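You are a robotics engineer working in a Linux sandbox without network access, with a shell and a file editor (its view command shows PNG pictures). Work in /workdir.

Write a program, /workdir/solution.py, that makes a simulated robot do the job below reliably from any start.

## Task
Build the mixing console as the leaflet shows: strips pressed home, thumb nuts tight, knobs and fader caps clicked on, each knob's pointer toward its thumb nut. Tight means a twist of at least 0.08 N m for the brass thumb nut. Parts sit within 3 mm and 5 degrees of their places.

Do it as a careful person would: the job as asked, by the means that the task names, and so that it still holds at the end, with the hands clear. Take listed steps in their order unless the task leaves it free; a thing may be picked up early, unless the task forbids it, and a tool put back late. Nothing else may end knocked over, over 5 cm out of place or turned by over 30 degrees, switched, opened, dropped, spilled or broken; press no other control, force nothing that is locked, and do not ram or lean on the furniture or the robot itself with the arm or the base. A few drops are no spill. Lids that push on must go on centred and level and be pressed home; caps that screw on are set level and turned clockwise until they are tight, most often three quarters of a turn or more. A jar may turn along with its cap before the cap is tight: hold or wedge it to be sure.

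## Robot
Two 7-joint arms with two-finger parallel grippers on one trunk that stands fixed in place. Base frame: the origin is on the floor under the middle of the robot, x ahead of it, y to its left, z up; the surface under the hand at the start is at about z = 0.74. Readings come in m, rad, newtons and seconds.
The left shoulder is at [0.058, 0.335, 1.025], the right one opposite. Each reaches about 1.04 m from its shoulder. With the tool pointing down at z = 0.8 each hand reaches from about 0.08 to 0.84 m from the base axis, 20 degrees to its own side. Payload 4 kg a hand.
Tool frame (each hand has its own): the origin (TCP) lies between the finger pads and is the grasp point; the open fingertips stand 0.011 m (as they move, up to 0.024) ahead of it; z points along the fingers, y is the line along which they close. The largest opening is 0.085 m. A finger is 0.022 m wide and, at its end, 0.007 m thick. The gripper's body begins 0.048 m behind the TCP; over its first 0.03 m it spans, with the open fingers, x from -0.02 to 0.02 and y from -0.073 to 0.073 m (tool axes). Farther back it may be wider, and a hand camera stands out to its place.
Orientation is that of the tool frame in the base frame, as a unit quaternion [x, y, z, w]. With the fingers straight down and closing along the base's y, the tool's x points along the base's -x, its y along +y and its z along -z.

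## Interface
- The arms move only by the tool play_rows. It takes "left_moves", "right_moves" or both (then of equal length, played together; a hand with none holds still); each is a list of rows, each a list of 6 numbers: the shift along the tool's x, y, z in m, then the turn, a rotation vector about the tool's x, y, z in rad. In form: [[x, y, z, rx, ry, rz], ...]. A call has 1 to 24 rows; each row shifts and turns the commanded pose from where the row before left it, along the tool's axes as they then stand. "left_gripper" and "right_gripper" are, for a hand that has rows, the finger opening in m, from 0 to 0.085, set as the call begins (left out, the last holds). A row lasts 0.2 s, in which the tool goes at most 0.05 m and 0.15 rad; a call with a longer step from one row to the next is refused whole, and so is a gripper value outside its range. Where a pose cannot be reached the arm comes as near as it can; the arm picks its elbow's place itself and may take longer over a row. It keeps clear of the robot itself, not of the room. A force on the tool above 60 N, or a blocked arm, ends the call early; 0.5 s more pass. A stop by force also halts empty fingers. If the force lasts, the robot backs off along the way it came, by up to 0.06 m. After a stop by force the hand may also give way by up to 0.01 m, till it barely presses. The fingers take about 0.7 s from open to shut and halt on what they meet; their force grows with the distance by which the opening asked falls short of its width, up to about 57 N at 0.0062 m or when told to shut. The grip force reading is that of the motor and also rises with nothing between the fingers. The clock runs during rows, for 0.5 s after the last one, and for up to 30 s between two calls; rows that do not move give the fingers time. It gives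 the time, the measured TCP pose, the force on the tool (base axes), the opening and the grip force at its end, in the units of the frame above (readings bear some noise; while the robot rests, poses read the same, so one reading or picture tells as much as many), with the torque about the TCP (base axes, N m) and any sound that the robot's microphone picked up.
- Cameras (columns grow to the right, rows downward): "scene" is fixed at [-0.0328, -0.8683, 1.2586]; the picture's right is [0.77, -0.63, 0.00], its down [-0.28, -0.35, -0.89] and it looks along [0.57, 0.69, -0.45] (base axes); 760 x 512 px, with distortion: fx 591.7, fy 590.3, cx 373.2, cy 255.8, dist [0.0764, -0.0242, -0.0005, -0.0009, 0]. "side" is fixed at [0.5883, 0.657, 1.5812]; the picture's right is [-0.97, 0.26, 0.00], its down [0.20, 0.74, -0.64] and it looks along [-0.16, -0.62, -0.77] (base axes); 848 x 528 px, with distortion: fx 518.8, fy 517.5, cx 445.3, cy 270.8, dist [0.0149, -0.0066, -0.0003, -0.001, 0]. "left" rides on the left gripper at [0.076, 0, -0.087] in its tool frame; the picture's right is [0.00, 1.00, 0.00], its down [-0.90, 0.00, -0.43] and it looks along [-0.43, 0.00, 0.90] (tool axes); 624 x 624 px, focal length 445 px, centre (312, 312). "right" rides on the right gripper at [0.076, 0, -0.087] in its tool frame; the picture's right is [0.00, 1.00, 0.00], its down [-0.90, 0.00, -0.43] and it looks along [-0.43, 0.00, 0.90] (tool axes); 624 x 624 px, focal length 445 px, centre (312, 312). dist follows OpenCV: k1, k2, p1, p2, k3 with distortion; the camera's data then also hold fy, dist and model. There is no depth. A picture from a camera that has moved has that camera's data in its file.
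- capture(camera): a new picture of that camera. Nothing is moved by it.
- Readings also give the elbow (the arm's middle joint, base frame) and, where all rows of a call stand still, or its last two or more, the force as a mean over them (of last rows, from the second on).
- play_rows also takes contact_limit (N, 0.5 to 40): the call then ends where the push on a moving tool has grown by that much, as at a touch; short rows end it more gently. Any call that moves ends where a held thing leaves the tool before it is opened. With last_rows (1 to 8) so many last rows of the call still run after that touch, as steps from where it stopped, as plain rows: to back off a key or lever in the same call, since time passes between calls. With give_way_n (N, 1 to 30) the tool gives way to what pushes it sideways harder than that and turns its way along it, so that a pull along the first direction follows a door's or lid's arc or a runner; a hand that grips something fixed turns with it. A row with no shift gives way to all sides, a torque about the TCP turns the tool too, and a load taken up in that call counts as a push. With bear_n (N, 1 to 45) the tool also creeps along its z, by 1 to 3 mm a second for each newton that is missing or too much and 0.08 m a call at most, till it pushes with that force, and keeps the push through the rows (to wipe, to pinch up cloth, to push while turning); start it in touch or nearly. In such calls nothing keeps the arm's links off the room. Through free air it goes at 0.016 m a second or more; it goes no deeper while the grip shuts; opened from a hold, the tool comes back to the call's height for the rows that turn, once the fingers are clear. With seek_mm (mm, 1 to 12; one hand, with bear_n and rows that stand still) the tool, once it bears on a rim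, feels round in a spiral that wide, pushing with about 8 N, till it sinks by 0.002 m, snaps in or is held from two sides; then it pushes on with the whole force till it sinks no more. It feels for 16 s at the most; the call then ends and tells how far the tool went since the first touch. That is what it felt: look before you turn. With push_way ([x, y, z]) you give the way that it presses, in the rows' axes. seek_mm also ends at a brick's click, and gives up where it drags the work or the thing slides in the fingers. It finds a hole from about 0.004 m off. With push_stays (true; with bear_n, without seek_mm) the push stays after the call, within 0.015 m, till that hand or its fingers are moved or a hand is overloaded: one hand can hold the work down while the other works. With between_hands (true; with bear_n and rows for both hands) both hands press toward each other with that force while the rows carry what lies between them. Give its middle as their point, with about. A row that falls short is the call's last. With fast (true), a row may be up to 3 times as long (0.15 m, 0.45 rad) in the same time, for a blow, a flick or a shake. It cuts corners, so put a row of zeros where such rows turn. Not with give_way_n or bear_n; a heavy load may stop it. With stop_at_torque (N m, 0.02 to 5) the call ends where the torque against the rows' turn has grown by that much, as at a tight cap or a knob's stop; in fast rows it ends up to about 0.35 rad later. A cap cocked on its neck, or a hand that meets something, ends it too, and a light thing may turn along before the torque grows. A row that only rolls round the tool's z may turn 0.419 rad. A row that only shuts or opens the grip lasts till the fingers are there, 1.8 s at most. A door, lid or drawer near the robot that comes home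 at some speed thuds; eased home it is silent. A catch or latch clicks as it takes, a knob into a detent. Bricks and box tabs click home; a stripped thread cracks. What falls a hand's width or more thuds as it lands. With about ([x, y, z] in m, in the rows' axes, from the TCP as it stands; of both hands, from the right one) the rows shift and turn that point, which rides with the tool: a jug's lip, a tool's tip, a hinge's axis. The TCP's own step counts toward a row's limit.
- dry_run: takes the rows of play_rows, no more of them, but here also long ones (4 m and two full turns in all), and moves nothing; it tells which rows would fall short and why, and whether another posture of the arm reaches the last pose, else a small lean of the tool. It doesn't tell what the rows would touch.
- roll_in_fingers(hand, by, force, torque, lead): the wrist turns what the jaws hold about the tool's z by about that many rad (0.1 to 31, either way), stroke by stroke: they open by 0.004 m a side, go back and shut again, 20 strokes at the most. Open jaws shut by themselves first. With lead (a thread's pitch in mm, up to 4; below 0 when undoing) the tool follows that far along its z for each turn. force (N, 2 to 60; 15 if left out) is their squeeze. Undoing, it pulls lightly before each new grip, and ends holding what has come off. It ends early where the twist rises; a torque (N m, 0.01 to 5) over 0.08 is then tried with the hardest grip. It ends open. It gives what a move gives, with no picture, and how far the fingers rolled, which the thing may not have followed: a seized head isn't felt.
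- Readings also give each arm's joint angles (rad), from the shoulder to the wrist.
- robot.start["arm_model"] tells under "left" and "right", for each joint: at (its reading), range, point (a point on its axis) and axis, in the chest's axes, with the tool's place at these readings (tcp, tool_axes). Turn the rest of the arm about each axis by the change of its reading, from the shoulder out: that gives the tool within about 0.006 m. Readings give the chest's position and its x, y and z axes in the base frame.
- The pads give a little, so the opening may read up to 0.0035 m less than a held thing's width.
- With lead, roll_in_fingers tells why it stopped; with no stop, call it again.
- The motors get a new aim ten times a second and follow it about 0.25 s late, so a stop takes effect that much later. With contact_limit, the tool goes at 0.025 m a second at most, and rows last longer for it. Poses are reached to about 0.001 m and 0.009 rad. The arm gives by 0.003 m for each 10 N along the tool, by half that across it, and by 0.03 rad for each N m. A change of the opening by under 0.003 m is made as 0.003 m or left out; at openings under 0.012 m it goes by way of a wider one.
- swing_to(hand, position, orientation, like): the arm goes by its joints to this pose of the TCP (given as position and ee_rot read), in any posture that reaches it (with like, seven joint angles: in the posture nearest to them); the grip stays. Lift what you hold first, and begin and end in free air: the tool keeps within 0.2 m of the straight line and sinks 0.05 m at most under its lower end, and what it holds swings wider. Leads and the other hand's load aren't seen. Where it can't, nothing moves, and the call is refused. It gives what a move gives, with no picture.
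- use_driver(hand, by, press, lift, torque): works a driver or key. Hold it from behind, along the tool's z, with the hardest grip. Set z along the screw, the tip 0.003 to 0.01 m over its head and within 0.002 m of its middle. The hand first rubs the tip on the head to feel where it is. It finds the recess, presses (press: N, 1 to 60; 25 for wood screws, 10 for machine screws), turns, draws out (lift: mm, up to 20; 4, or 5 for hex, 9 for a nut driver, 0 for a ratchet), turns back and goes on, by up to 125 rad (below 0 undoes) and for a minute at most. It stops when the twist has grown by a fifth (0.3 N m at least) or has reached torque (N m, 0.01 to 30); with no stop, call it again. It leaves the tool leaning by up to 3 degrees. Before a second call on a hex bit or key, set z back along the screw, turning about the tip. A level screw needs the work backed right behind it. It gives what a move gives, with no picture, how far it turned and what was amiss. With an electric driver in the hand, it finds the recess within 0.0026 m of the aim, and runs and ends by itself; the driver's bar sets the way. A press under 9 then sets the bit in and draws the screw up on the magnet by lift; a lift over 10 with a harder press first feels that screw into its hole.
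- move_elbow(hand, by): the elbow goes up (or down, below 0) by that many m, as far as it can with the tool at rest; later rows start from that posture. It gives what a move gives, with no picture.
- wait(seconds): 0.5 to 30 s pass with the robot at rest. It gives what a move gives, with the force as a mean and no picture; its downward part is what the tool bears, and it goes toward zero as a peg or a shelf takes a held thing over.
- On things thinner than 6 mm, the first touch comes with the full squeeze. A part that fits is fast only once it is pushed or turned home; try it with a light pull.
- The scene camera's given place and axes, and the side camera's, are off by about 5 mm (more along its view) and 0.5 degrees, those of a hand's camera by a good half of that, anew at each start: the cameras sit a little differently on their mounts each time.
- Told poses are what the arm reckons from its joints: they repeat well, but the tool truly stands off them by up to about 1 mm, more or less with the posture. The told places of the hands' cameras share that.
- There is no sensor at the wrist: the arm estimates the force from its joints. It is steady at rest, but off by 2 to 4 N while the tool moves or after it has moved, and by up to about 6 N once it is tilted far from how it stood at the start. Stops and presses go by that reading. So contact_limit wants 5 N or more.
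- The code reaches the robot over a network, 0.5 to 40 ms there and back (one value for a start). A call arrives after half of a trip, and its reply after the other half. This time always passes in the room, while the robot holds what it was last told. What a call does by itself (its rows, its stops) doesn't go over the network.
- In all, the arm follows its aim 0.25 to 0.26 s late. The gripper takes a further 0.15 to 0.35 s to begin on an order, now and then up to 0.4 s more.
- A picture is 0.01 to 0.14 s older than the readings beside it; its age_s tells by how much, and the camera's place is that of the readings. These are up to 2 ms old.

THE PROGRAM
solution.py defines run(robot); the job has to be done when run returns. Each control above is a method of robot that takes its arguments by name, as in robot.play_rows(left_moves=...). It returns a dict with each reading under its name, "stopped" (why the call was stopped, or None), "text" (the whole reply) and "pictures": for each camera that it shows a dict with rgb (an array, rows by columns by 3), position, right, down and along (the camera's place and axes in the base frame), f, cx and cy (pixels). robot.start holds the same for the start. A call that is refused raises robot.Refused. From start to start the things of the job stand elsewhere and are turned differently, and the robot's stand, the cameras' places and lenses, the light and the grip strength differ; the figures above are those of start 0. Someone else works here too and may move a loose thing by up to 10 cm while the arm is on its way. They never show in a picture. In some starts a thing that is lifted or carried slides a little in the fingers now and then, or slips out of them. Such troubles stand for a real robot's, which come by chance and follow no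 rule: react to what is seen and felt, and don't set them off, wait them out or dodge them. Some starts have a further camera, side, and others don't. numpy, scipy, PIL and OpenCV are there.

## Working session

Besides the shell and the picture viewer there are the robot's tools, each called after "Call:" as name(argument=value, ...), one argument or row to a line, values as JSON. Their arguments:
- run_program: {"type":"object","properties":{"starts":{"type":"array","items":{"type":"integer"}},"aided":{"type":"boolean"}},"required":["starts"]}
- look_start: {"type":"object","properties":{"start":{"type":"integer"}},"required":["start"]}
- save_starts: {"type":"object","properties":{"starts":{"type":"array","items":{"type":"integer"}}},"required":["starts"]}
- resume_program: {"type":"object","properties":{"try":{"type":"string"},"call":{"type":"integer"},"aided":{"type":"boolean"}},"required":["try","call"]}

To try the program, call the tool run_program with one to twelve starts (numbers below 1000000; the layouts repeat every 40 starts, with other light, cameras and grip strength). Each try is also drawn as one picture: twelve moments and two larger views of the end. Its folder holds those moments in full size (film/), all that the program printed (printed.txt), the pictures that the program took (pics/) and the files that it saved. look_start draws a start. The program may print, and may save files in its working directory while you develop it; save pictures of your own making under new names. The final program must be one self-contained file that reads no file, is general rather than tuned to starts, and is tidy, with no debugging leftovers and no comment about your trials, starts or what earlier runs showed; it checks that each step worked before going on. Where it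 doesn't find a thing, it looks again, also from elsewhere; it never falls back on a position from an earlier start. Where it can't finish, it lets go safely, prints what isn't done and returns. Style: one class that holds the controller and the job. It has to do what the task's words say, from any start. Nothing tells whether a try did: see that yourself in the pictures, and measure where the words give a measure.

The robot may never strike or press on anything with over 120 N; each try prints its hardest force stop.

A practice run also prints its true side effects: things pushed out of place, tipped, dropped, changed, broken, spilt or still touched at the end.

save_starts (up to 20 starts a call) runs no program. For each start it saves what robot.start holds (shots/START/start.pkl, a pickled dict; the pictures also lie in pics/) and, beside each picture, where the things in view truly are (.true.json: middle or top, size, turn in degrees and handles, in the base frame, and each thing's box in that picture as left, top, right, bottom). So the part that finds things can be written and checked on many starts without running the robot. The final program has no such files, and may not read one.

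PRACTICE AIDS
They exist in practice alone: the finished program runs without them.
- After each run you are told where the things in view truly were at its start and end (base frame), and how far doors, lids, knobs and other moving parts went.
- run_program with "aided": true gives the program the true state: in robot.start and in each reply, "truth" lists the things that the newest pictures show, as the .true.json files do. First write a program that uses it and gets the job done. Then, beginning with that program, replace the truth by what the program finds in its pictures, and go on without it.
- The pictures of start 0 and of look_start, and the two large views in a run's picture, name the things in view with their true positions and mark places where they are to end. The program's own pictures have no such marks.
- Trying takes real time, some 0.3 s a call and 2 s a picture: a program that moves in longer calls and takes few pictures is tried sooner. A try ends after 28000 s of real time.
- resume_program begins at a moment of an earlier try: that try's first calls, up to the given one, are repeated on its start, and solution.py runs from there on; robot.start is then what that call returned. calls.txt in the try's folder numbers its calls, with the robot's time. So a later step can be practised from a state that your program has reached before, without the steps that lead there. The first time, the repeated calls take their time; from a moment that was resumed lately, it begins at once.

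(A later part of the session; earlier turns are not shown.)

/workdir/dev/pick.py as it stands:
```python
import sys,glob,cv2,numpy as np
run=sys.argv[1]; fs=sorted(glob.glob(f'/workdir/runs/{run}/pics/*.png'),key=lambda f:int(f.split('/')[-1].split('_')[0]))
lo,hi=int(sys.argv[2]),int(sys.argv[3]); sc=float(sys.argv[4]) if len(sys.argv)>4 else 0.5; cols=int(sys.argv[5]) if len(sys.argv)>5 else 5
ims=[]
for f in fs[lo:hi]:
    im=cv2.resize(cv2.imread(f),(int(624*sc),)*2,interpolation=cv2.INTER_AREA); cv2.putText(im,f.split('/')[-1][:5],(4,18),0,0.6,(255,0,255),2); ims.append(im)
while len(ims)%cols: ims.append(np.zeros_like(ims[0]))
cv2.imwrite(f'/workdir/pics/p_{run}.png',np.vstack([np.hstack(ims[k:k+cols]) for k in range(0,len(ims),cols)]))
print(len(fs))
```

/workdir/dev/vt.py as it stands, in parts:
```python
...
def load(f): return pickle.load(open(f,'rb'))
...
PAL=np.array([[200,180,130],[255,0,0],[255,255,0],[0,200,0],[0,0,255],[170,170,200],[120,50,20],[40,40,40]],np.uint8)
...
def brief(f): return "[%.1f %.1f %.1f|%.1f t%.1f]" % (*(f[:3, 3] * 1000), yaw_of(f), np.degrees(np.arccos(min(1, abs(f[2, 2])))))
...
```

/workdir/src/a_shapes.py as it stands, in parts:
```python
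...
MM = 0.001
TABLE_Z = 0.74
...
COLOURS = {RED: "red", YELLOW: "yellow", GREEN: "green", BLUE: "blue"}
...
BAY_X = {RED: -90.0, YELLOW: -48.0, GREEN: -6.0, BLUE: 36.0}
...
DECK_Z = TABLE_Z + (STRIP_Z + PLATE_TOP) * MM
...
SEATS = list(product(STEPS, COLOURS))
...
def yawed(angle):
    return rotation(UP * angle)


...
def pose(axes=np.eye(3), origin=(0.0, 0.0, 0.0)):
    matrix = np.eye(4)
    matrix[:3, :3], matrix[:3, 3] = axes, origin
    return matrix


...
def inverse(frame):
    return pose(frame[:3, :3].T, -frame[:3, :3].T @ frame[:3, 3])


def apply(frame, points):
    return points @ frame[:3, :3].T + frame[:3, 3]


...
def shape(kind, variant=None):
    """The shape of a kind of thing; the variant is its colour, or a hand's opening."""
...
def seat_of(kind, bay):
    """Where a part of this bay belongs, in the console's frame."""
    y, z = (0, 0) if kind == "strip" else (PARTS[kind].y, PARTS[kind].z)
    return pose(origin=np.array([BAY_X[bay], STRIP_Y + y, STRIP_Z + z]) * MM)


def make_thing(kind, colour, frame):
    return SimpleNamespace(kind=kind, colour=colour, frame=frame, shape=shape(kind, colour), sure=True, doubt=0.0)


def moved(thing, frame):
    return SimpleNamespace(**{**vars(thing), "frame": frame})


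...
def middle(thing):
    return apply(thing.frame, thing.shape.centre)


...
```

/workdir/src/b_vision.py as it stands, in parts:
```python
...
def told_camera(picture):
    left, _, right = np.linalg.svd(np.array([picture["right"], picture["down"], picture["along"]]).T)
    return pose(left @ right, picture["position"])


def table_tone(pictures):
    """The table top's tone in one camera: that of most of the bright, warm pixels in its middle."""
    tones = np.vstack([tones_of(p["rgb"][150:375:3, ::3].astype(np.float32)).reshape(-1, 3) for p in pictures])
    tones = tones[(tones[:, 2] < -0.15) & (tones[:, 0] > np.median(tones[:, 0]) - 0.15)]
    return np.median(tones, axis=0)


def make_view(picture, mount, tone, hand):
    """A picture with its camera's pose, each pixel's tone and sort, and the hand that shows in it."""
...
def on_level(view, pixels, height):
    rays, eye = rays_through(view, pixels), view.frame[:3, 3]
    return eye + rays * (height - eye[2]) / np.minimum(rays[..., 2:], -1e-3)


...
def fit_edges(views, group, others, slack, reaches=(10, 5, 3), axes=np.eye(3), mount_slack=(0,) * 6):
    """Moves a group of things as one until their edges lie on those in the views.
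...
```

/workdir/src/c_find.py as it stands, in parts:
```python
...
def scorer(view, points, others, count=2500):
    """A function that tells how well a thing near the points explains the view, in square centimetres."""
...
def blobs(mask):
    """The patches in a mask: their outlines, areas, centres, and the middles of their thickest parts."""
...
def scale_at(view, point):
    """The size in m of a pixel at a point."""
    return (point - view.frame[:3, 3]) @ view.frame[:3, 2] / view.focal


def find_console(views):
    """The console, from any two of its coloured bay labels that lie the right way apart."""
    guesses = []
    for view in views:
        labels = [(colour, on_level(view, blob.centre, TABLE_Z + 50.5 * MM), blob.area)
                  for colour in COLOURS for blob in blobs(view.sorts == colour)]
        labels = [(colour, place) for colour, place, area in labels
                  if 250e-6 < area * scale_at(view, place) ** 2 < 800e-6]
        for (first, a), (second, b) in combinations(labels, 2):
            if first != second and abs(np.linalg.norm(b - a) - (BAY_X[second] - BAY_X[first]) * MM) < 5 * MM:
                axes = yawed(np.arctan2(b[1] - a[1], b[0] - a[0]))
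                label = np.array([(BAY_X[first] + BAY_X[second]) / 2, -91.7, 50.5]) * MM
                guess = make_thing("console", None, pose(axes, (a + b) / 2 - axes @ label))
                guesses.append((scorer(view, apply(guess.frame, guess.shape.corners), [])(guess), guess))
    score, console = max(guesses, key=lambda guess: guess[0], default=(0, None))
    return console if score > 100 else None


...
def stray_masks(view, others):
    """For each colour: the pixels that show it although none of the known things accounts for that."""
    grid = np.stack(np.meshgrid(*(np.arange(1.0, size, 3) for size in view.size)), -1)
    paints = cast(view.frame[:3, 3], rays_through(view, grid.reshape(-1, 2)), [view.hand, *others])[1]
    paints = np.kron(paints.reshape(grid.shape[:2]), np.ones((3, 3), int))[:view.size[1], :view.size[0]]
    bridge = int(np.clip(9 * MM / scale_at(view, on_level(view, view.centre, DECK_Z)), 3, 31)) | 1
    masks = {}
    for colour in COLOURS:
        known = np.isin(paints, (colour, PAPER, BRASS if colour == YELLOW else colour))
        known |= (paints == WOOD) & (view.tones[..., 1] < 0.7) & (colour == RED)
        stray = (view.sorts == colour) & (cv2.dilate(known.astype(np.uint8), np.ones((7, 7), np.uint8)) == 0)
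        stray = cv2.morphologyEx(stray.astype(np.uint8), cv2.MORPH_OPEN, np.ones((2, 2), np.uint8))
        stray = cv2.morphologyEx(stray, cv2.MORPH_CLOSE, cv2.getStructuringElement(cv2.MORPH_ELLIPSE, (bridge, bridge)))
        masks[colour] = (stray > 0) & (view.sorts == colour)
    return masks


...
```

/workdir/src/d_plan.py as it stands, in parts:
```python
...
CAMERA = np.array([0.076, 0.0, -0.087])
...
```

View /workdir/pics/red_043.png

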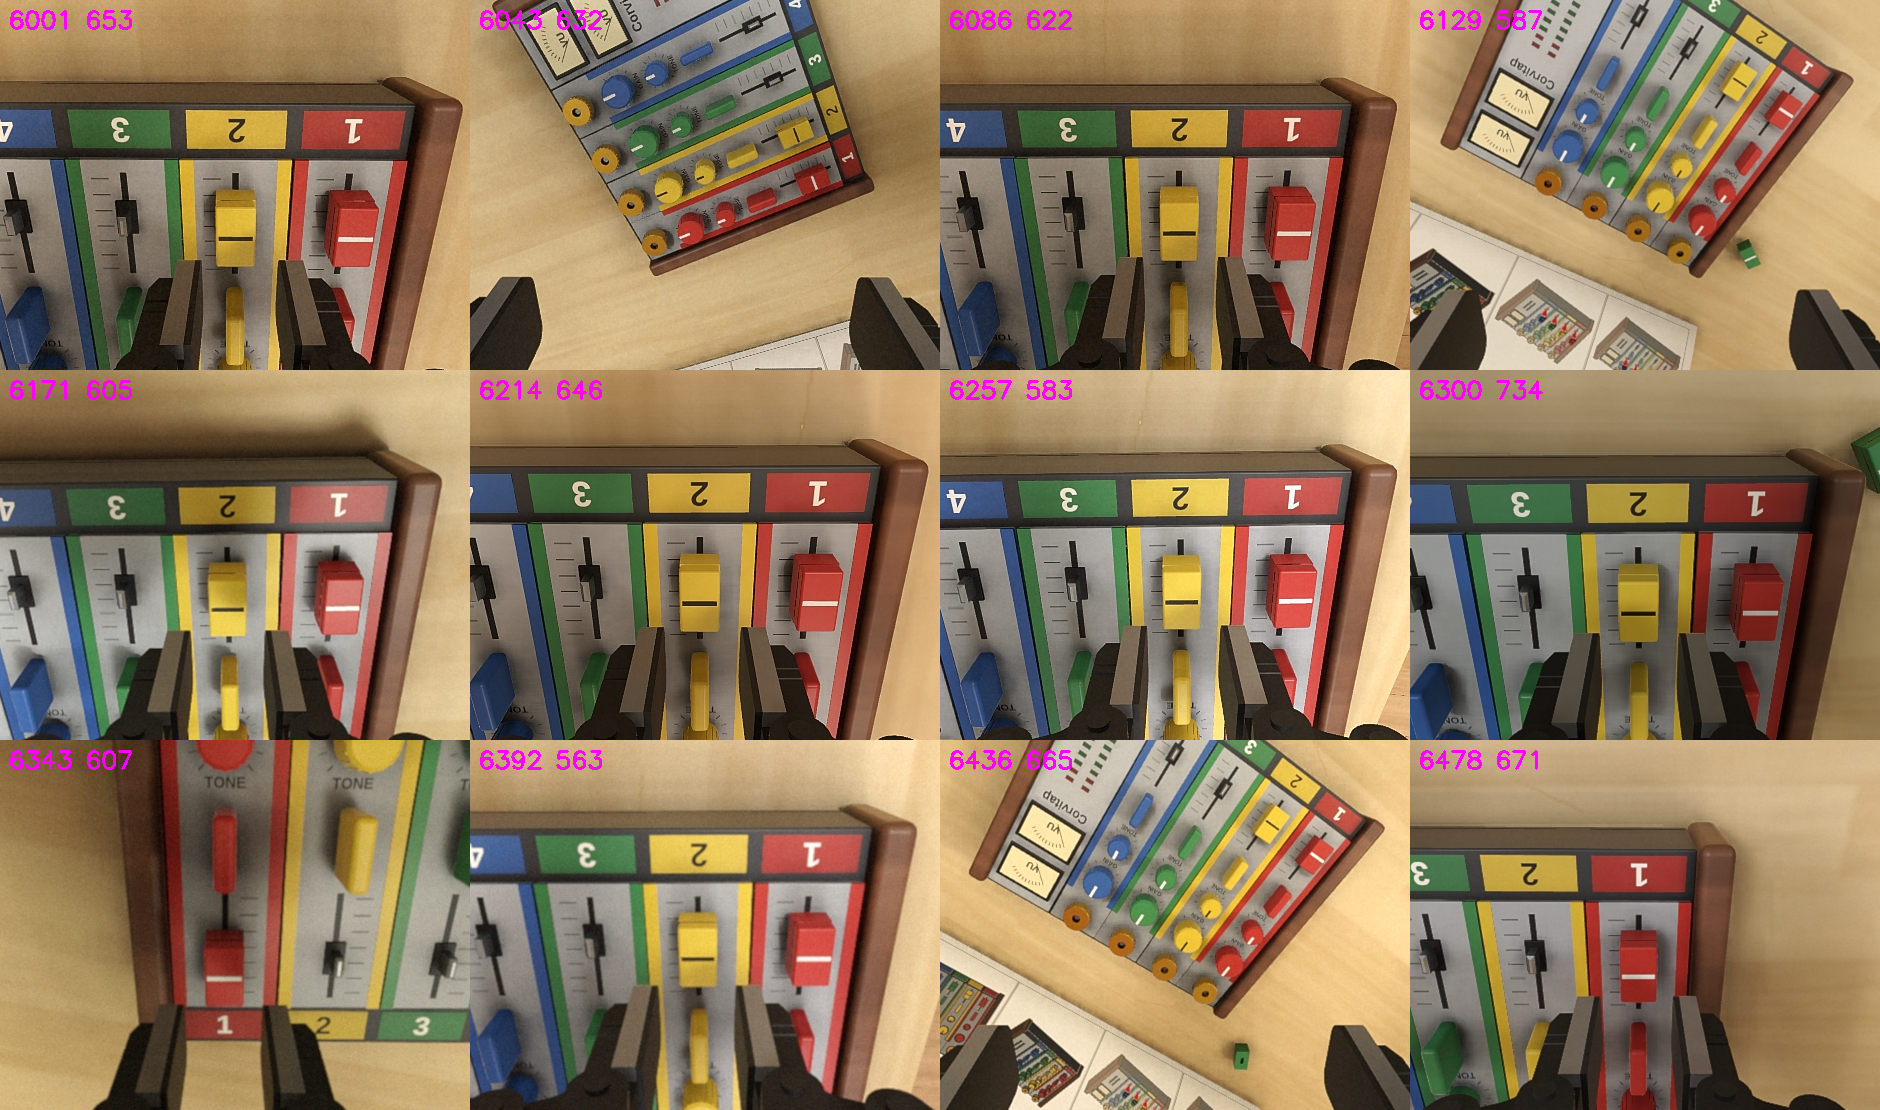

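```bash
cd /workdir; ls runs/043_start6043/pics | grep png | tr '\n' ' ' | cut -c1-1800; echo; cat runs/043_start6043/pics/632_*.json | head -c 900; echo; cat dev/base.py | head -40; cat dev/vt.py | head -50; python3 dev/pick.py 043_start6043 84 104 0.5 5
```

```text
000_left.png 000_right.png 000_scene.png 000_side.png 001_right.png 003_right.png 005_right.png 008_right.png 009_left.png 011_left.png 013_left.png 016_left.png 020_left.png 023_left.png 025_left.png 029_right.png 032_right.png 034_right.png 037_right.png 048_right.png 055_right.png 067_right.png 083_right.png 087_left.png 099_left.png 108_left.png 111_left.png 123_left.png 126_left.png 128_left.png 140_left.png 143_left.png 145_left.png 156_left.png 163_left.png 174_left.png 190_left.png 194_right.png 204_right.png 221_right.png 225_left.png 237_left.png 252_left.png 255_right.png 267_right.png 282_right.png 285_left.png 296_left.png 311_left.png 314_right.png 325_right.png 327_right.png 329_right.png 331_right.png 333_right.png 345_right.png 359_right.png 363_left.png 373_left.png 386_left.png 389_right.png 399_right.png 412_right.png 415_right.png 426_right.png 440_right.png 443_left.png 452_left.png 463_left.png 465_left.png 476_left.png 480_left.png 495_left.png 498_right.png 508_right.png 512_right.png 525_right.png 527_right.png 538_right.png 542_right.png 557_right.png 559_right.png 569_right.png 582_right.png 584_right.png 594_right.png 606_right.png 608_right.png 618_right.png 629_right.png 632_right.png 635_right.png 637_right.png 641_left.png 643_left.png 645_left.png 647_left.png 661_left.png 671_left.png 684_left.png 686_left.png 697_left.png 704_left.png 718_left.png 

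{"position": [0.4463, 0.0523, 1.1387], "right": [0.3641, 0.9314, -0.0011], "down": [0.8405, -0.3281, 0.4312], "along": [0.4013, -0.158, -0.9023], "f": 444.9, "cx": 312.0, "cy": 312.0, "age_s": 0.051}
import numpy as np, cv2, pickle, json, time
from scipy.spatial.transform import Rotation as Rot
np.set_printoptions(suppress=True,linewidth=200)
def rot(v): return cv2.Rodrigues(np.array(v,float))[0]
def rvec(R): return Rot.from_matrix(R).as_rotvec()
def down(yaw, pitch=0.0):
    R0=np.array([[-1,0,0],[0,1,0],[0,0,-1.]])
    return rot([0,0,yaw])@R0@rot([0,pitch,0])
CAM=np.array([0.076,0,-0.087]); CAMR=np.array([[0,1,0],[-0.903,0,-0.4296],[-0.4296,0,0.903]]).T
MODEL={'left': {'at': [-0.3461, 0.32812, -1.02329, 1.45142, 0.27943, 1.51739, 2.47261], 'range': [[-3.05433, 3.05433], [-2.19911, 2.19911], [-3.05433, 3.05433], [0.03491, 2.53073], [-3.05433, 3.05433], [-2.04204, 2.04204], [-3.05433, 3.05433]], 'point': [[0.06, 0.33, -0.1284], [0.0582, 0.3351, 0.0], [0.1198, 0.3641, 0.1992], [0.1799, 0.3822, 0.4001], [0.3395, 0.2484, 0.3906], [0.4225, 0.1828, 0.3849], [0.4223, 0.1827, 0.2174]], 'axis': [[0.0, 0.0, -1.0], [-0.3393, 0.9407, 0.0], [0.3032, 0.1093, 0.9466], [0.5838, 0.7639, -0.2752], [0.7839, -0.6185, -0.0538], [0.6194, 0.7851, 0.0003], [-0.0001, 0.0005, -1.0]], 'slides': [False, False, False, False, False, False, False], 'tcp': [0.4223, 0.1828, 0.0754], 'tool_axes': [[-1.0, -0.0011, 0.0001], [-0.0011, 1.0, 0.0005], [-0.0001, 0.0005, -1.0]]}, 'right': {'at': [-0.20525, 0.29845, -0.83915, 1.42803, 0.22113, 1.5118, 2.51659], 'range': [[-3.05433, 3.05433], [-2.19911, 2.19911], [-3.05433, 3.05433], [0.03491, 2.53073], [-3.05433, 3.05433], [-2.04204, 2.04204], [-3.05433, 3.05433]], 'point': [[0.06, -0.33, -0.1284], [0.0589, -0.3353, 0.0], [0.1182, -0.3541, 0.2011], [0.1751, -0.3616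, 0.4036], [0.3404, -0.2349, 0.3928], [0.426, -0.1729, 0.3866], [0.426, -0.1727, 0.2192]], 'axis': [[0.0, 0.0, 1.0], [0.2038, 0.979, 0.0], [-0.2878, 0.0599, -0.9558], [-0.5602, 0.799, 0.2188], [-0.8098, -0.5838, 0.0584], [-0.5848, 0.8112, -0.0002], [-0.0006, -0.0001, 1.0]], 'slides': [False, False, False, False, False, False, False], 'tcp': [0.4261, -0.1727, 0.0771], 'tool_axes': [[-1.0, 0.0004, -0.0006], [0.0004, 1.0, 0.0001], [0.0006, 0.0001, -1.0]]}}
class B:
    def __init__(s,robot):
        s.r=robot; s.last=robot.start; s.n=0; s.model=robot.start.get('arm_model') or MODEL
        s.chest=np.array(robot.start['chest position'])
    def fk(s,h,q):
        m=s.model[h]; R=np.eye(3); t=s.chest.copy(); ax=[];pt=[]
        for a,p,at,qi in zip(np.array(m['axis']),np.array(m['point']),m['at'],q):
            ax.append(R@a);pt.append(R@p+t)
            Rj=rot(a*(qi-at)); t=t+R@(p-Rj@p); R=R@Rj
        return R@m['tcp']+t,R@np.array(m['tool_axes']).T,np.array(ax),np.array(pt)
    def ik(s,h,p,R,q3=-0.2):
        m=s.model[h]; lim=np.array(m['range']); sg=1 if h=='left' else -1
        q=np.array([0,0.7,q3,1.4,0,1.1,0.])
        for it in range(60):
            p1,R1,ax,pt=s.fk(h,q)
            if it==0:
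                q[0]+=(np.arctan2(*(p-pt[1])[1::-1])-np.arctan2(*(p1-pt[1])[1::-1]))*ax[0,2]
                p1,R1,ax,pt=s.fk(h,q); q[6]+=np.arctan2(np.cross(R1[:,0],R[:,0])@ax[6],R1[:,0]@R[:,0]); continue
            e=np.r_[p-p1,0.3*rvec(R@R1.T)]
            if np.abs(e).max()<2e-4: return q
            J=np.vstack([np.cross(ax,p1-pt).T,0.3*ax.T]); J[:,2]=0
            d=J.T@np.linalg.solve(J@J.T+1e-4*np.eye(6),e)
            q=q+d*min(1,0.4/np.abs(d).max()); q[6]=(q[6]+np.pi)%(2*np.pi)-np.pi
            q[:6]=np.clip(q[:6],lim[:6,0]+0.02,lim[:6,1]-0.02)
        return None
    def pose(s,h):
        return np.array(s.last[h+'_position']),Rot.from_quat(s.last[h+'_ee_rot']).as_matrix()
    def call(s,name,**k):
        o=getattr(s.r,name)(**k)
        if 'left_position' in o: s.last=o
import sys,pickle,glob,json,time
exec(''.join(open(f'/workdir/src/{n}.py').read() for n in ('a_shapes','b_vision','c_find','d_plan')))
np.set_printoptions(suppress=True,linewidth=200,precision=3)
def load(f): return pickle.load(open(f,'rb'))
def view_of(pic,tone,mount=np.eye(4),hand=None):
    if 'tcp' in pic:
        p,R=pic['tcp']; h=hand or ('left' if np.allclose(pic['reading']['left_position'],p) else 'right'); w=pic['reading'][h+'_width']
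    else: p,R,w=pic['_tcp']
    return make_view(pic,mount,tone,make_thing('hand',round(max(w,0),3),pose(R,p)))
def overlay(view,things,others=(),scale=2,reach=3,crop=None):
    im=cv2.resize(view.rgb.astype(np.uint8)[:,:,::-1],None,fx=scale,fy=scale,interpolation=cv2.INTER_CUBIC)
    for t in things:
        e=find_edges(view,[t],[o for o in list(things)+list(others) if o is not t],reach)
        for p,f,g in zip(project(view,e.points),e.found,e.good):
            q=tuple(int(v) for v in np.round(((p+0.5)*scale-0.5)*16)); 
            ok=g and np.linalg.norm(p-f)<1.2
            cv2.circle(im,q,14,(0,255,0) if ok else (255,0,255),-1,cv2.LINE_AA,4)
    return im
def survey_pics(s):
    st=load(f'/workdir/shots/{s}/start.pkl'); out={}
    for h in HANDS:
        p=dict(st['pictures'][h]); p['_tcp']=(np.array(st[h+'_position']),Rotation.from_quat(st[h+'_ee_rot']).as_matrix(),0.085)
        out[h]=[p]+[load(f'/workdir/runs/008_start{s}/s{k}{h[0]}.pkl') for k in range(3)]
    return out
def truth(s):
    return json.load(open(f'/workdir/shots/{s}/pics/000_scene.true.json'))['things']
PAL=np.array([[200,180,130],[255,0,0],[255,255,0],[0,200,0],[0,0,255],[170,170,200],[120,50,20],[40,40,40]],np.uint8)
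def unpack(t):
    if isinstance(t, dict) and "_thing" in t: return SimpleNamespace(**{k: unpack(v) for k, v in t.items() if k != "_thing"}, **({"shape": shape(t["kind"], t["colour"])} if "kind" in t else {}))
    if isinstance(t, list): return [unpack(x) for x in t]
    if isinstance(t, dict): return {k: unpack(v) for k, v in t.items()}
    return t
def yaw_of(f): return np.degrees(np.arctan2(-f[0, 1], f[1, 1]))
def brief(f): return "[%.1f %.1f %.1f|%.1f t%.1f]" % (*(f[:3, 3] * 1000), yaw_of(f), np.degrees(np.arccos(min(1, abs(f[2, 2])))))
def replay(run,n):
    d=load(f'/workdir/runs/{run}/v{n:03d}.pkl'); S=SimpleNamespace(**unpack(d['state'])); pic=dict(d['pic'],rgb=cv2.imdecode(d['png'],1))
    S.assembly=[S.console]+[moved(p,S.console.frame@p.frame) for p in S.fitted.values()]
    S.fixed=S.assembly+([S.leaflet] if S.leaflet else []); S.truth=d['truth']; S.by=d['by']
    return make_view(pic,S.mounts[S.hand],S.tones[S.hand],make_thing('hand',d['opening'],d['tool'])),S
104
```

View /workdir/pics/p_043_start6043.png

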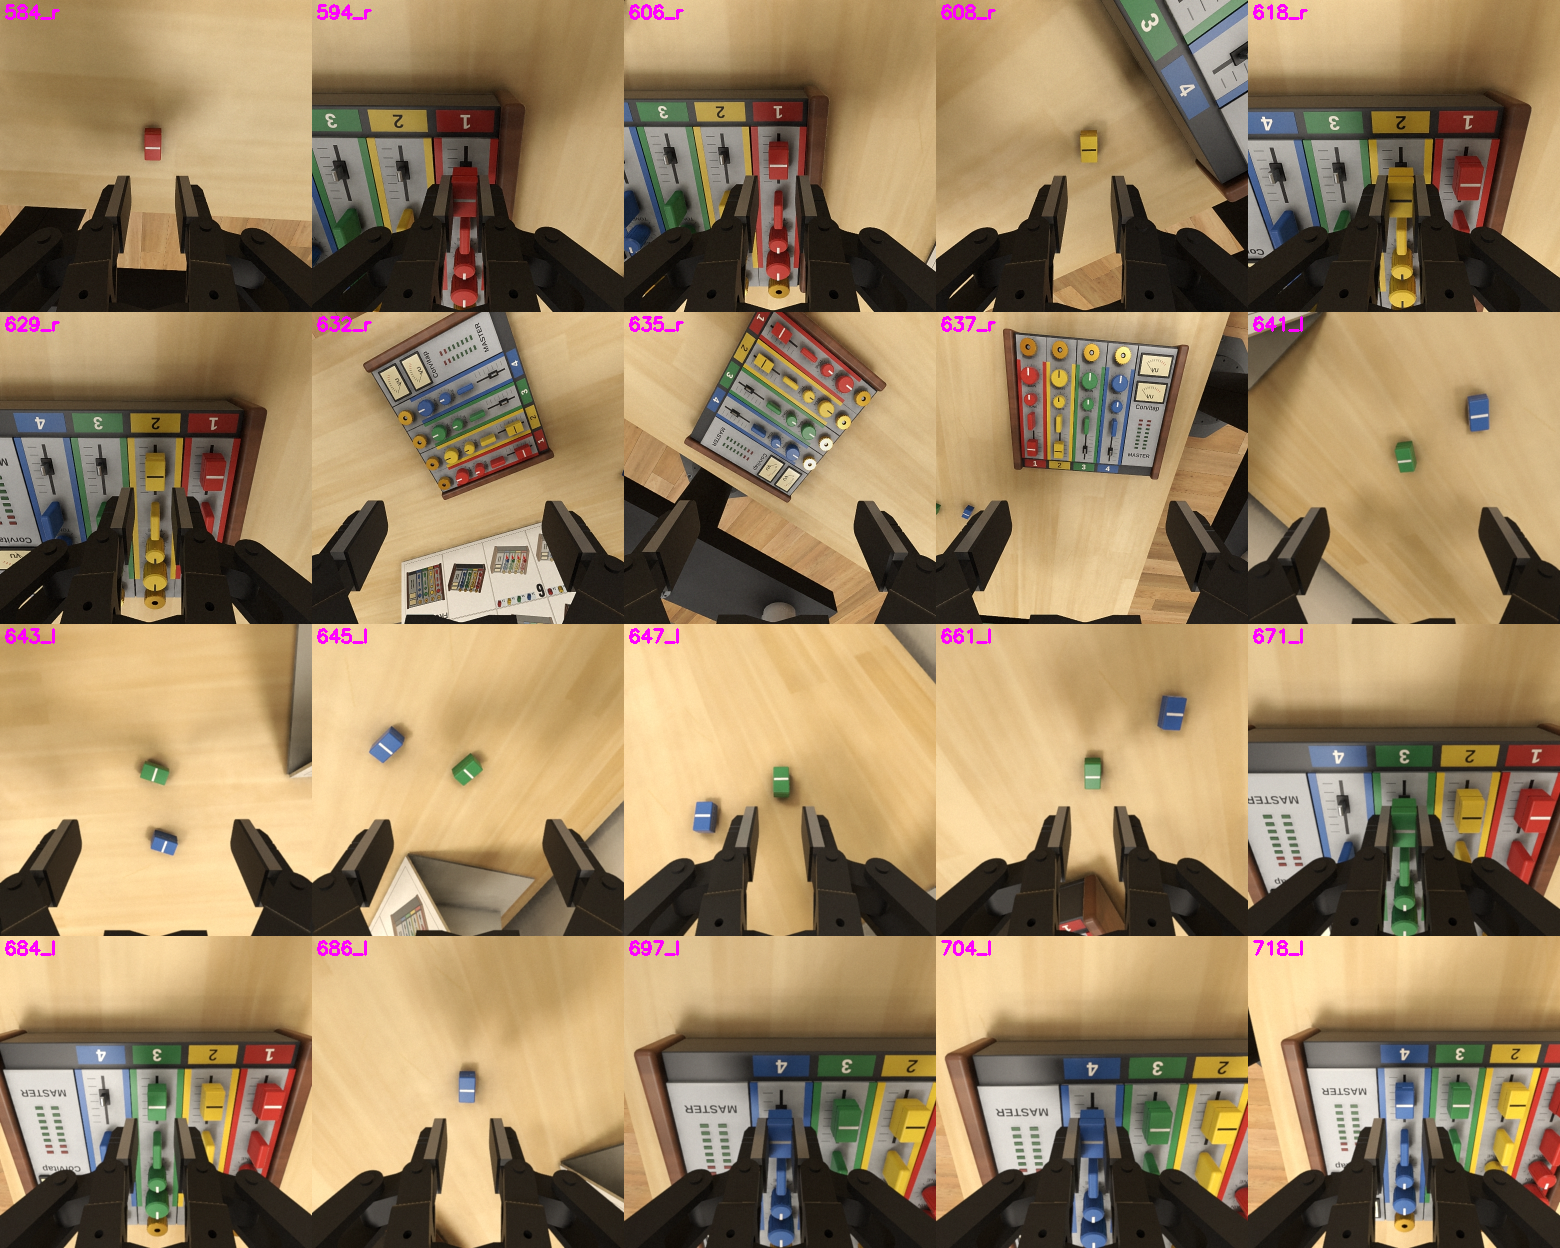

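```bash
cd /workdir; cat > dev/x6.py <<'E'
exec(open('/workdir/dev/vt.py').read())
CAMR=np.array([[0,1,0],[-0.903,0,-0.4296],[-0.4296,0,0.903]]).T
def pic_of(run,name):
    p=json.load(open(f'/workdir/runs/{run}/pics/{name}.json')); p['rgb']=cv2.imread(f'/workdir/runs/{run}/pics/{name}.png')[:,:,::-1].copy(); return p
def names(run): return sorted([f.split('/')[-1][:-4] for f in glob.glob(f'/workdir/runs/{run}/pics/*.png')],key=lambda n:int(n.split('_')[0]))
def tone_of(run,h):
    ns=[n for n in names(run) if n.endswith(h) and not n.startswith('000')][:4]
    return table_tone([pic_of(run,n) for n in ns])
def view_at(run,name,opening=0.085):
    p=pic_of(run,name); cam=told_camera(p); tool=cam@inverse(pose(CAMR,CAMERA))
    return make_view(p,np.eye(4),tone_of(run,name.split('_')[1]),make_thing('hand',opening,tool))
if __name__=='__main__':
  run='043_start6043'
  ims=[]
  for n in ('327_right','329_right','331_right','632_right','635_right','637_right'):
    v=view_at(run,n)
    labels = [(colour, on_level(v, blob.centre, TABLE_Z + 50.5 * MM), blob.area) for colour in COLOURS for blob in blobs(v.sorts == colour)]
    print(n,[(c,int(a*scale_at(v,p)**2*1e6)) for c,p,a in labels if a*scale_at(v,p)**2>200e-6])
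    c=find_console([v]); print('  found',c and brief(c.frame))
    true=make_thing('console',None,pose(yawed(np.radians(-177)),[0.516,0.023,0.74]))
    print('  score',scorer(v,apply(true.frame,true.shape.corners),[])(true))
    asm=[true]+[make_thing(k,None if k=='nut' else b,true.frame@seat_of(k,b)) for k,b in SEATS[:(7 if n<'4' else 18)]]
    f=fit_edges([v],asm,[],[0.003, 0.003, 0.001, 0, 0, 0.01], (12, 6, 3)); print('  fit',f.count,f.share,brief(f.frame))
    ims.append(PAL[v.sorts][:,:,::-1])
  cv2.imwrite('/workdir/pics/t.png',np.vstack([np.hstack(ims[:3]),np.hstack(ims[3:])]))
E
python3 dev/x6.py
```

```text
327_right [(1, 208), (1, 1053), (1, 3543), (2, 366), (2, 203), (2, 388), (2, 373), (2, 550), (2, 764), (2, 554), (3, 358), (3, 230), (3, 267), (3, 7120), (4, 290), (4, 6906)]
  found None
  score 223.24233674775203
  fit 2433 0.9098728496634256 [516.8 26.5 738.9|-176.6 t0.0]
329_right [(1, 6758), (2, 355), (2, 358), (2, 363), (2, 265), (2, 805), (2, 3752), (2, 428), (3, 285), (3, 235), (3, 289), (3, 7040), (4, 208), (4, 225), (4, 7525)]
  found None
  score 312.55721579588766
  fit 2367 0.9352034768866061 [514.1 24.2 739.2|-176.6 t0.0]
331_right [(1, 283), (2, 227), (2, 371), (2, 276), (3, 205), (3, 342)]
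  found None
  score 0.0
  fit 0 0.0 [516.0 23.0 740.0|-177.0 t0.0]
632_right [(1, 4080), (1, 3434), (2, 353), (2, 367), (2, 373), (2, 272), (2, 2858), (2, 456), (2, 385), (2, 3801), (3, 305), (3, 297), (3, 288), (3, 7007), (4, 280), (4, 224), (4, 7513)]
  found None
  score 271.4273530874026
  fit 3831 0.9452257586972613 [514.1 24.1 738.9|-176.6 t0.0]
635_right [(1, 531), (1, 279), (1, 227), (1, 469), (1, 1215), (1, 3675), (2, 280), (2, 425), (2, 401), (2, 225), (2, 543), (2, 402), (2, 785), (2, 548), (3, 279), (3, 267), (3, 7099), (4, 292), (4, 3030), (4, 3811)]
  found None
  score 176.3708516856674
  fit 4002 0.9130732375085557 [516.8 26.7 738.9|-176.6 t0.0]
637_right [(1, 488), (1, 293), (1, 299), (1, 7118), (2, 398), (2, 243), (2, 7015), (2, 389), (2, 402), (2, 398), (3, 229), (3, 286), (3, 497), (3, 6821), (4, 308), (4, 233), (4, 276), (4, 6926)]
  found None
  score 189.99227735736858
  fit 4118 0.923525454137699 [517.2 23.5 739.1|-176.6 t0.0]
```

```bash
cd /workdir; python3 - <<'E'
p='src/c_find.py'
s=open(p).read()
old='''def find_console(views):
    """The console, from any two of its coloured bay labels that lie the right way apart."""
    guesses = []
    for view in views:
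        labels = [(colour, on_level(view, blob.centre, TABLE_Z + 50.5 * MM), blob.area)
                  for colour in COLOURS for blob in blobs(view.sorts == colour)]
        labels = [(colour, place) for colour, place, area in labels
                  if 250e-6 < area * scale_at(view, place) ** 2 < 800e-6]
        for (first, a), (second, b) in combinations(labels, 2):
'''
new='''def brush(view, size):
    """A round kernel that spans about this size on the console's deck in the middle of a view."""
    pixels = int(np.clip(size / scale_at(view, on_level(view, view.centre, DECK_Z)), 3, 31)) | 1
    return cv2.getStructuringElement(cv2.MORPH_ELLIPSE, (pixels, pixels))


def bay_labels(view):
    """The colours and places of patches that may be bay labels, also where a strip's thin borders touch them."""
    labels = []
    for colour in COLOURS:
        mask = (view.sorts == colour).astype(np.uint8)
        stout = cv2.morphologyEx(cv2.morphologyEx(mask, cv2.MORPH_CLOSE, brush(view, 4 * MM)),
                                 cv2.MORPH_OPEN, brush(view, 8 * MM))
        for blob in blobs(mask) + blobs(stout):
            place = on_level(view, blob.centre, TABLE_Z + 50.5 * MM)
            if 250e-6 < blob.area * scale_at(view, place) ** 2 < 800e-6:
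                labels.append((colour, place))
    return labels


def find_console(views):
    """The console, from any two of its coloured bay labels that lie the right way apart."""
    guesses = []
    for view in views:
        for (first, a), (second, b) in combinations(bay_labels(view), 2):
'''
assert old in s
s=s.replace(old,new)
old='''    bridge = int(np.clip(9 * MM / scale_at(view, on_level(view, view.centre, DECK_Z)), 3, 31)) | 1
'''
assert old in s
s=s.replace(old,'')
old='''cv2.getStructuringElement(cv2.MORPH_ELLIPSE, (bridge, bridge)))'''
assert old in s
s=s.replace(old,'brush(view, 9 * MM))')
open(p,'w').write(s)
E
python3 dev/x6.py 2>&1 | grep -v "^[0-9]"
cat > dev/x7.py <<'E'
import re,sys
src=open('/workdir/dev/x6.py').read().split("if __name__")[0]; exec(src)
from multiprocessing import Pool
# all high views late in the tries that have the console in the middle
def job(run):
    out=[]; ns=[n for n in names(run) if not n.startswith('000')]
    try: vs=[view_at(run,n) for n in ns[:14]]
    except Exception as e: return [run+' '+repr(e)]
    t=time.process_time(); c=find_console(vs[:8]); t=time.process_time()-t
    if c is None: return [run+' NO CONSOLE']
    f=fit_edges(vs[8:14],[c],[],[0.006,0.006,0,0,0,0.02],(16,9,5,3)); 
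    out.append('%s survey off %.1f mm %.2f rad share %.2f %.1fs'%(run,np.linalg.norm((f.frame-c.frame)[:2,3])*1000,np.linalg.norm((f.frame-c.frame)[:2,0]),f.share,t))
    c=moved(c,f.frame)
    for n in ns[14:]:
        p=json.load(open(f'/workdir/runs/{run}/pics/{n}.json')); cam=told_camera(p); tool=cam@inverse(pose(CAMR,CAMERA))
        l=apply(inverse(tool),middle(c))
        if abs(l[2]-0.28)<0.02 and np.hypot(l[0],l[1])<0.05:
            v=view_at(run,n); t=time.process_time(); g=find_console([v]); t=time.process_time()-t
            out.append('     %s %s %.1fs'%(n,'NONE' if g is None else 'off %.1f mm %.2f rad'%(np.linalg.norm((g.frame-c.frame)[:2,3])*1000,np.linalg.norm((g.frame-c.frame)[:2,0])),t))
    return out
runs=[d.split('/')[-1] for r in ('034','035','036','043') for d in sorted(glob.glob(f'/workdir/runs/{r}_start*'))]
with Pool(4) as P:
    for o in P.imap(job,runs): print('\n'.join(o))
E
nproc; OMP_NUM_THREADS=1 python3 dev/x7.py
```

```text
  found [518.2 25.7 740.0|-176.3 t0.0]
  score 223.24233674775203
  fit 2433 0.9098728496634256 [516.8 26.5 738.9|-176.6 t0.0]
  found [513.4 23.5 740.0|-176.5 t0.0]
  score 312.55721579588766
  fit 2367 0.9352034768866061 [514.1 24.2 739.2|-176.6 t0.0]
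  found None
  score 0.0
  fit 0 0.0 [516.0 23.0 740.0|-177.0 t0.0]
  found [513.8 23.4 740.0|-176.3 t0.0]
  score 271.4273530874026
  fit 3831 0.9452257586972613 [514.1 24.1 738.9|-176.6 t0.0]
  found [517.6 26.1 740.0|-176.7 t0.0]
  score 176.3708516856674
  fit 4002 0.9130732375085557 [516.8 26.7 738.9|-176.6 t0.0]
  found [517.7 22.0 740.0|-176.4 t0.0]
  score 189.99227735736858
  fit 4118 0.923525454137699 [517.2 23.5 739.1|-176.6 t0.0]
2
034_start3002 survey off 1.7 mm 0.00 rad share 0.30 0.2s
034_start3054 survey off 1.6 mm 0.01 rad share 0.40 0.6s
     053_left off 44.4 mm 0.19 rad 0.2s
     160_right off 45.6 mm 0.17 rad 0.1s
034_start3085 survey off 0.9 mm 0.00 rad share 0.39 0.3s
034_start3143 survey off 2.5 mm 0.00 rad share 0.34 0.5s
     066_right off 38.5 mm 0.25 rad 0.2s
034_start3169 survey off 2.2 mm 0.00 rad share 0.36 0.2s
034_start3211 survey off 2.6 mm 0.01 rad share 0.37 0.4s
     192_right NONE 0.1s
     194_right off 1.6 mm 0.01 rad 0.1s
034_start3275 survey off 4.0 mm 0.00 rad share 0.35 0.4s
     052_right off 19.0 mm 0.01 rad 0.3s
     370_left off 25.1 mm 0.01 rad 0.1s
     486_right off 18.3 mm 0.00 rad 0.2s
034_start3298 survey off 2.3 mm 0.00 rad share 0.21 0.4s
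034_start3340 survey off 2.0 mm 0.00 rad share 0.34 0.5s
     052_right off 39.1 mm 0.00 rad 0.2s
     317_left off 38.3 mm 0.00 rad 0.2s
     523_right NONE 0.1s
     525_right NONE 0.1s
     527_right off 40.8 mm 0.00 rad 0.1s
034_start3386 survey off 2.5 mm 0.01 rad share 0.35 0.6s
034_start3431 survey off 5.7 mm 0.01 rad share 0.29 0.3s
034_start3477 survey off 3.9 mm 0.01 rad share 0.39 0.6s
     055_left off 42.4 mm 0.01 rad 0.2s
     192_right off 44.6 mm 0.00 rad 0.2s
035_start4000 survey off 5.7 mm 0.01 rad share 0.34 0.5s
     658_left off 5.3 mm 0.00 rad 0.3s
035_start4043 survey off 2.3 mm 0.01 rad share 0.25 0.6s
035_start4084 survey off 6.0 mm 0.01 rad share 0.27 0.3s
035_start4126 survey off 2.9 mm 0.00 rad share 0.36 0.3s
035_start4168 survey off 2.1 mm 0.00 rad share 0.27 0.4s
035_start4210 survey off 3.6 mm 0.01 rad share 0.25 0.6s
035_start4253 survey off 2.7 mm 0.01 rad share 0.38 0.4s
035_start4295 survey off 3.1 mm 0.00 rad share 0.35 0.5s
     264_left off 10.6 mm 0.00 rad 0.0s
     266_left NONE 0.1s
     269_left off 2.3 mm 0.00 rad 0.1s
035_start4336 survey off 4.1 mm 0.01 rad share 0.27 0.8s
035_start4379 survey off 1.1 mm 0.00 rad share 0.33 0.6s
035_start4421 survey off 1.0 mm 0.01 rad share 0.28 0.4s
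036_start5022 survey off 1.5 mm 0.01 rad share 0.37 0.5s
036_start5064 survey off 1.8 mm 0.00 rad share 0.43 0.3s
     386_right off 2.3 mm 0.00 rad 0.1s
036_start5105 survey off 3.7 mm 0.00 rad share 0.33 0.7s
036_start5147 survey off 2.1 mm 0.01 rad share 0.36 0.2s
036_start5188 survey off 5.8 mm 0.02 rad share 0.19 0.3s
     297_right NONE 0.0s
     299_right NONE 0.0s
     301_right off 4.9 mm 0.02 rad 0.1s
036_start5229 survey off 1.4 mm 0.00 rad share 0.27 0.3s
036_start5270 survey off 2.2 mm 0.00 rad share 0.29 0.3s
036_start5312 survey off 1.7 mm 0.00 rad share 0.42 0.2s
     114_left NONE 0.0s
     117_left NONE 0.0s
     119_left NONE 0.0s
     360_left off 8.9 mm 0.02 rad 0.2s
036_start5354 survey off 2.4 mm 0.00 rad share 0.36 0.4s
     677_left off 3.9 mm 0.00 rad 0.4s
036_start5396 survey off 6.4 mm 0.00 rad share 0.27 0.3s
     101_left off 5.5 mm 0.01 rad 0.2s
     197_left off 5.3 mm 0.01 rad 0.1s
     288_left off 4.7 mm 0.01 rad 0.0s
     378_left off 5.2 mm 0.01 rad 0.2s
     465_left off 4.9 mm 0.01 rad 0.2s
     552_left off 5.3 mm 0.01 rad 0.1s
     638_left off 4.9 mm 0.01 rad 0.2s
     724_left off 4.7 mm 0.01 rad 0.0s
036_start5439 survey off 2.0 mm 0.00 rad share 0.56 0.3s
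043_start6001 survey off 2.6 mm 0.00 rad share 0.35 0.7s
043_start6043 survey off 2.6 mm 0.01 rad share 0.30 0.5s
     123_left off 6.4 mm 0.01 rad 0.1s
     140_left off 6.4 mm 0.01 rad 0.1s
     325_right off 2.2 mm 0.01 rad 0.0s
     327_right off 2.4 mm 0.01 rad 0.1s
     329_right off 3.3 mm 0.01 rad 0.1s
     632_right off 2.9 mm 0.01 rad 0.3s
     635_right off 2.4 mm 0.00 rad 0.4s
     637_right off 2.1 mm 0.01 rad 0.2s
043_start6086 survey off 2.2 mm 0.00 rad share 0.30 0.3s
     288_right off 5.5 mm 0.01 rad 0.1s
043_start6129 survey off 0.4 mm 0.00 rad share 0.35 0.3s
     587_left off 3.6 mm 0.00 rad 0.3s
043_start6171 survey off 3.6 mm 0.01 rad share 0.25 0.4s
043_start6214 survey off 4.7 mm 0.00 rad share 0.52 0.6s
     057_left off 45.0 mm 0.10 rad 0.2s
     159_right off 42.2 mm 0.10 rad 0.2s
043_start6257 survey off 0.9 mm 0.01 rad share 0.31 0.4s
     377_right off 3.2 mm 0.01 rad 0.1s
043_start6300 survey off 4.1 mm 0.01 rad share 0.24 0.6s
     052_right off 37.3 mm 0.01 rad 0.2s
043_start6343 survey off 4.3 mm 0.00 rad share 0.31 0.5s
     067_right off 35.9 mm 0.26 rad 0.2s
     185_right off 35.9 mm 0.26 rad 0.1s
     690_left off 36.2 mm 0.26 rad 0.8s
043_start6392 survey off 0.3 mm 0.00 rad share 0.31 0.3s
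043_start6436 survey off 1.9 mm 0.00 rad share 0.38 0.5s
     052_right off 6.3 mm 0.00 rad 0.1s
     665_left off 1.3 mm 0.00 rad 0.4s
043_start6478 survey off 7.0 mm 0.00 rad share 0.27 0.7s
     242_right NONE 0.0s
     244_right NONE 0.0s
     247_right off 5.0 mm 0.01 rad 0.2s
     467_left off 2.2 mm 0.01 rad 0.1s
```

```bash
cd /workdir; cat > dev/x8.py <<'E'
src=open('/workdir/dev/x6.py').read().split("if __name__")[0]; exec(src)
ims=[]
for run,n in (('034_start3211','192_right'),('034_start3340','523_right'),('034_start3340','525_right'),('035_start4295','266_left'),('035_start4295','264_left'),('036_start5188','297_right'),('036_start5312','114_left'),('043_start6478','242_right')):
    v=view_at(run,n); L=bay_labels(v); print(run,n,[(c,np.round(p[:2]*1000).astype(int).tolist()) for c,p in L])
    gs=[]
    for (first, a), (second, b) in combinations(L, 2):
        if first != second and abs(np.linalg.norm(b - a) - (BAY_X[second] - BAY_X[first]) * MM) < 5 * MM:
            axes = yawed(np.arctan2(b[1] - a[1], b[0] - a[0]))
            label = np.array([(BAY_X[first] + BAY_X[second]) / 2, -91.7, 50.5]) * MM
            guess = make_thing("console", None, pose(axes, (a + b) / 2 - axes @ label))
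            gs.append((round(scorer(v, apply(guess.frame, guess.shape.corners), [])(guess)),brief(guess.frame)))
    print('   ',sorted(gs)[::-1][:4])
    ims.append(cv2.resize(np.vstack([v.rgb[:400,:,::-1].astype(np.uint8),PAL[v.sorts][:400,:,::-1]]),None,fx=0.72,fy=0.72,interpolation=cv2.INTER_AREA))
cv2.imwrite('/workdir/pics/t.png',np.vstack([np.hstack(ims[:4]),np.hstack(ims[4:])]))
E
python3 dev/x8.py
```

```text
034_start3211 192_right [(1, [619, -26]), (2, [663, 453]), (2, [792, 307]), (2, [620, 5]), (2, [542, -11]), (2, [668, -20]), (2, [663, 453]), (2, [792, 307]), (2, [620, 5]), (2, [668, -20]), (3, [488, 333]), (3, [544, 53]), (3, [488, 333]), (3, [544, 53]), (3, [620, 37]), (4, [613, 394]), (4, [540, 111]), (4, [545, 96]), (4, [613, 394]), (4, [545, 96])]
    [(-220, '[452.6 62.0 740.0|88.3 t0.0]'), (-221, '[452.6 62.0 740.0|88.3 t0.0]'), (-222, '[452.6 61.9 740.0|88.4 t0.0]'), (-225, '[452.6 61.9 740.0|88.4 t0.0]')]
034_start3340 523_right [(1, [578, 70]), (1, [645, 69]), (2, [627, 187]), (2, [682, 67]), (2, [586, 36]), (2, [579, 20]), (2, [683, 23]), (2, [685, -21]), (2, [686, -65]), (2, [573, -125]), (2, [627, 187]), (2, [682, 67]), (2, [579, 20]), (2, [683, 23]), (2, [501, 12]), (2, [684, -21]), (2, [686, -65]), (2, [573, -125]), (3, [580, -24]), (3, [502, -20]), (3, [580, -24]), (3, [503, -40]), (4, [701, 392]), (4, [478, 153]), (4, [701, 392]), (4, [479, 152])]
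    [(-238, '[671.5 -26.8 740.0|-88.7 t0.0]'), (-238, '[671.5 -26.7 740.0|-88.7 t0.0]'), (-243, '[671.5 -26.7 740.0|-88.7 t0.0]'), (-244, '[671.5 -26.7 740.0|-88.7 t0.0]')]
034_start3340 525_right [(1, [576, 62]), (1, [576, 62]), (2, [571, -128]), (2, [684, -68]), (2, [683, -24]), (2, [682, 21]), (2, [681, 65]), (2, [571, -128]), (2, [502, 16]), (2, [684, -68]), (2, [683, -24]), (2, [682, 21]), (2, [681, 65]), (3, [513, 114]), (3, [513, 114]), (4, [579, -71]), (4, [486, 167]), (4, [579, -71]), (4, [486, 167])]
    [(-455, '[449.4 47.8 740.0|140.6 t0.0]'), (-456, '[449.4 47.7 740.0|140.6 t0.0]'), (-457, '[449.5 47.6 740.0|140.7 t0.0]'), (-457, '[449.3 47.9 740.0|140.5 t0.0]')]
035_start4295 266_left [(1, [287, -90]), (1, [287, -90]), (1, [578, 176]), (2, [347, 285]), (2, [569, -5]), (2, [347, 285]), (2, [547, 180]), (2, [569, -5]), (3, [459, 337]), (3, [492, 110]), (3, [459, 336]), (3, [514, 184]), (3, [492, 110]), (4, [448, 115]), (4, [448, 115])]
    [(-190, '[474.3 19.4 740.0|173.5 t0.0]'), (-191, '[474.4 19.4 740.0|173.5 t0.0]'), (-194, '[474.3 19.5 740.0|173.5 t0.0]'), (-196, '[474.2 19.5 740.0|173.4 t0.0]')]
035_start4295 264_left [(1, [749, 446]), (1, [749, 446]), (1, [589, 97]), (2, [473, 259]), (2, [540, 102]), (2, [571, -7]), (2, [527, -2]), (2, [543, 179]), (2, [473, 258]), (2, [571, -7]), (2, [527, -2]), (3, [443, 336]), (3, [496, 108]), (3, [443, 336]), (3, [512, 182]), (3, [496, 108]), (4, [664, 304]), (4, [664, 304]), (4, [469, 187])]
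    [(111, '[494.5 91.5 740.0|173.2 t0.0]'), (-177, '[480.2 17.1 740.0|173.3 t0.0]'), (-182, '[480.0 17.2 740.0|173.2 t0.0]')]
036_start5188 297_right [(1, [519, 308]), (1, [519, 308]), (1, [521, 9]), (2, [625, 3]), (2, [530, -25]), (2, [361, -17]), (2, [626, -40]), (2, [522, -40]), (2, [626, -84]), (2, [625, 3]), (2, [361, -18]), (2, [626, -40]), (2, [445, -47]), (2, [626, -84]), (3, [657, 177]), (3, [522, -84]), (3, [657, 177]), (3, [522, -84]), (3, [445, -78]), (3, [445, -99]), (4, [702, 296]), (4, [702, 296])]
    [(-167, '[613.4 -89.1 740.0|-89.9 t0.0]'), (-167, '[613.4 -89.1 740.0|-89.9 t0.0]')]
036_start5312 114_left [(3, [664, 130]), (4, [688, 110]), (4, [688, 110])]
    []
043_start6478 242_right [(1, [414, 337]), (1, [414, 336]), (1, [522, 17]), (2, [473, 381]), (2, [701, 195]), (2, [624, 11]), (2, [530, -17]), (2, [522, -31]), (2, [624, -32]), (2, [701, 195]), (2, [624, 11]), (2, [624, -32]), (2, [446, -37]), (3, [559, 291]), (3, [764, -65]), (3, [521, -74]), (3, [736, -168]), (3, [559, 291]), (3, [446, -67]), (3, [522, -74]), (4, [564, 350]), (4, [495, 248]), (4, [762, -75]), (4, [564, 349]), (4, [495, 248])]
    [(-129, '[613.2 -80.4 740.0|-90.5 t0.0]'), (-129, '[613.1 -80.5 740.0|-90.5 t0.0]')]
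```

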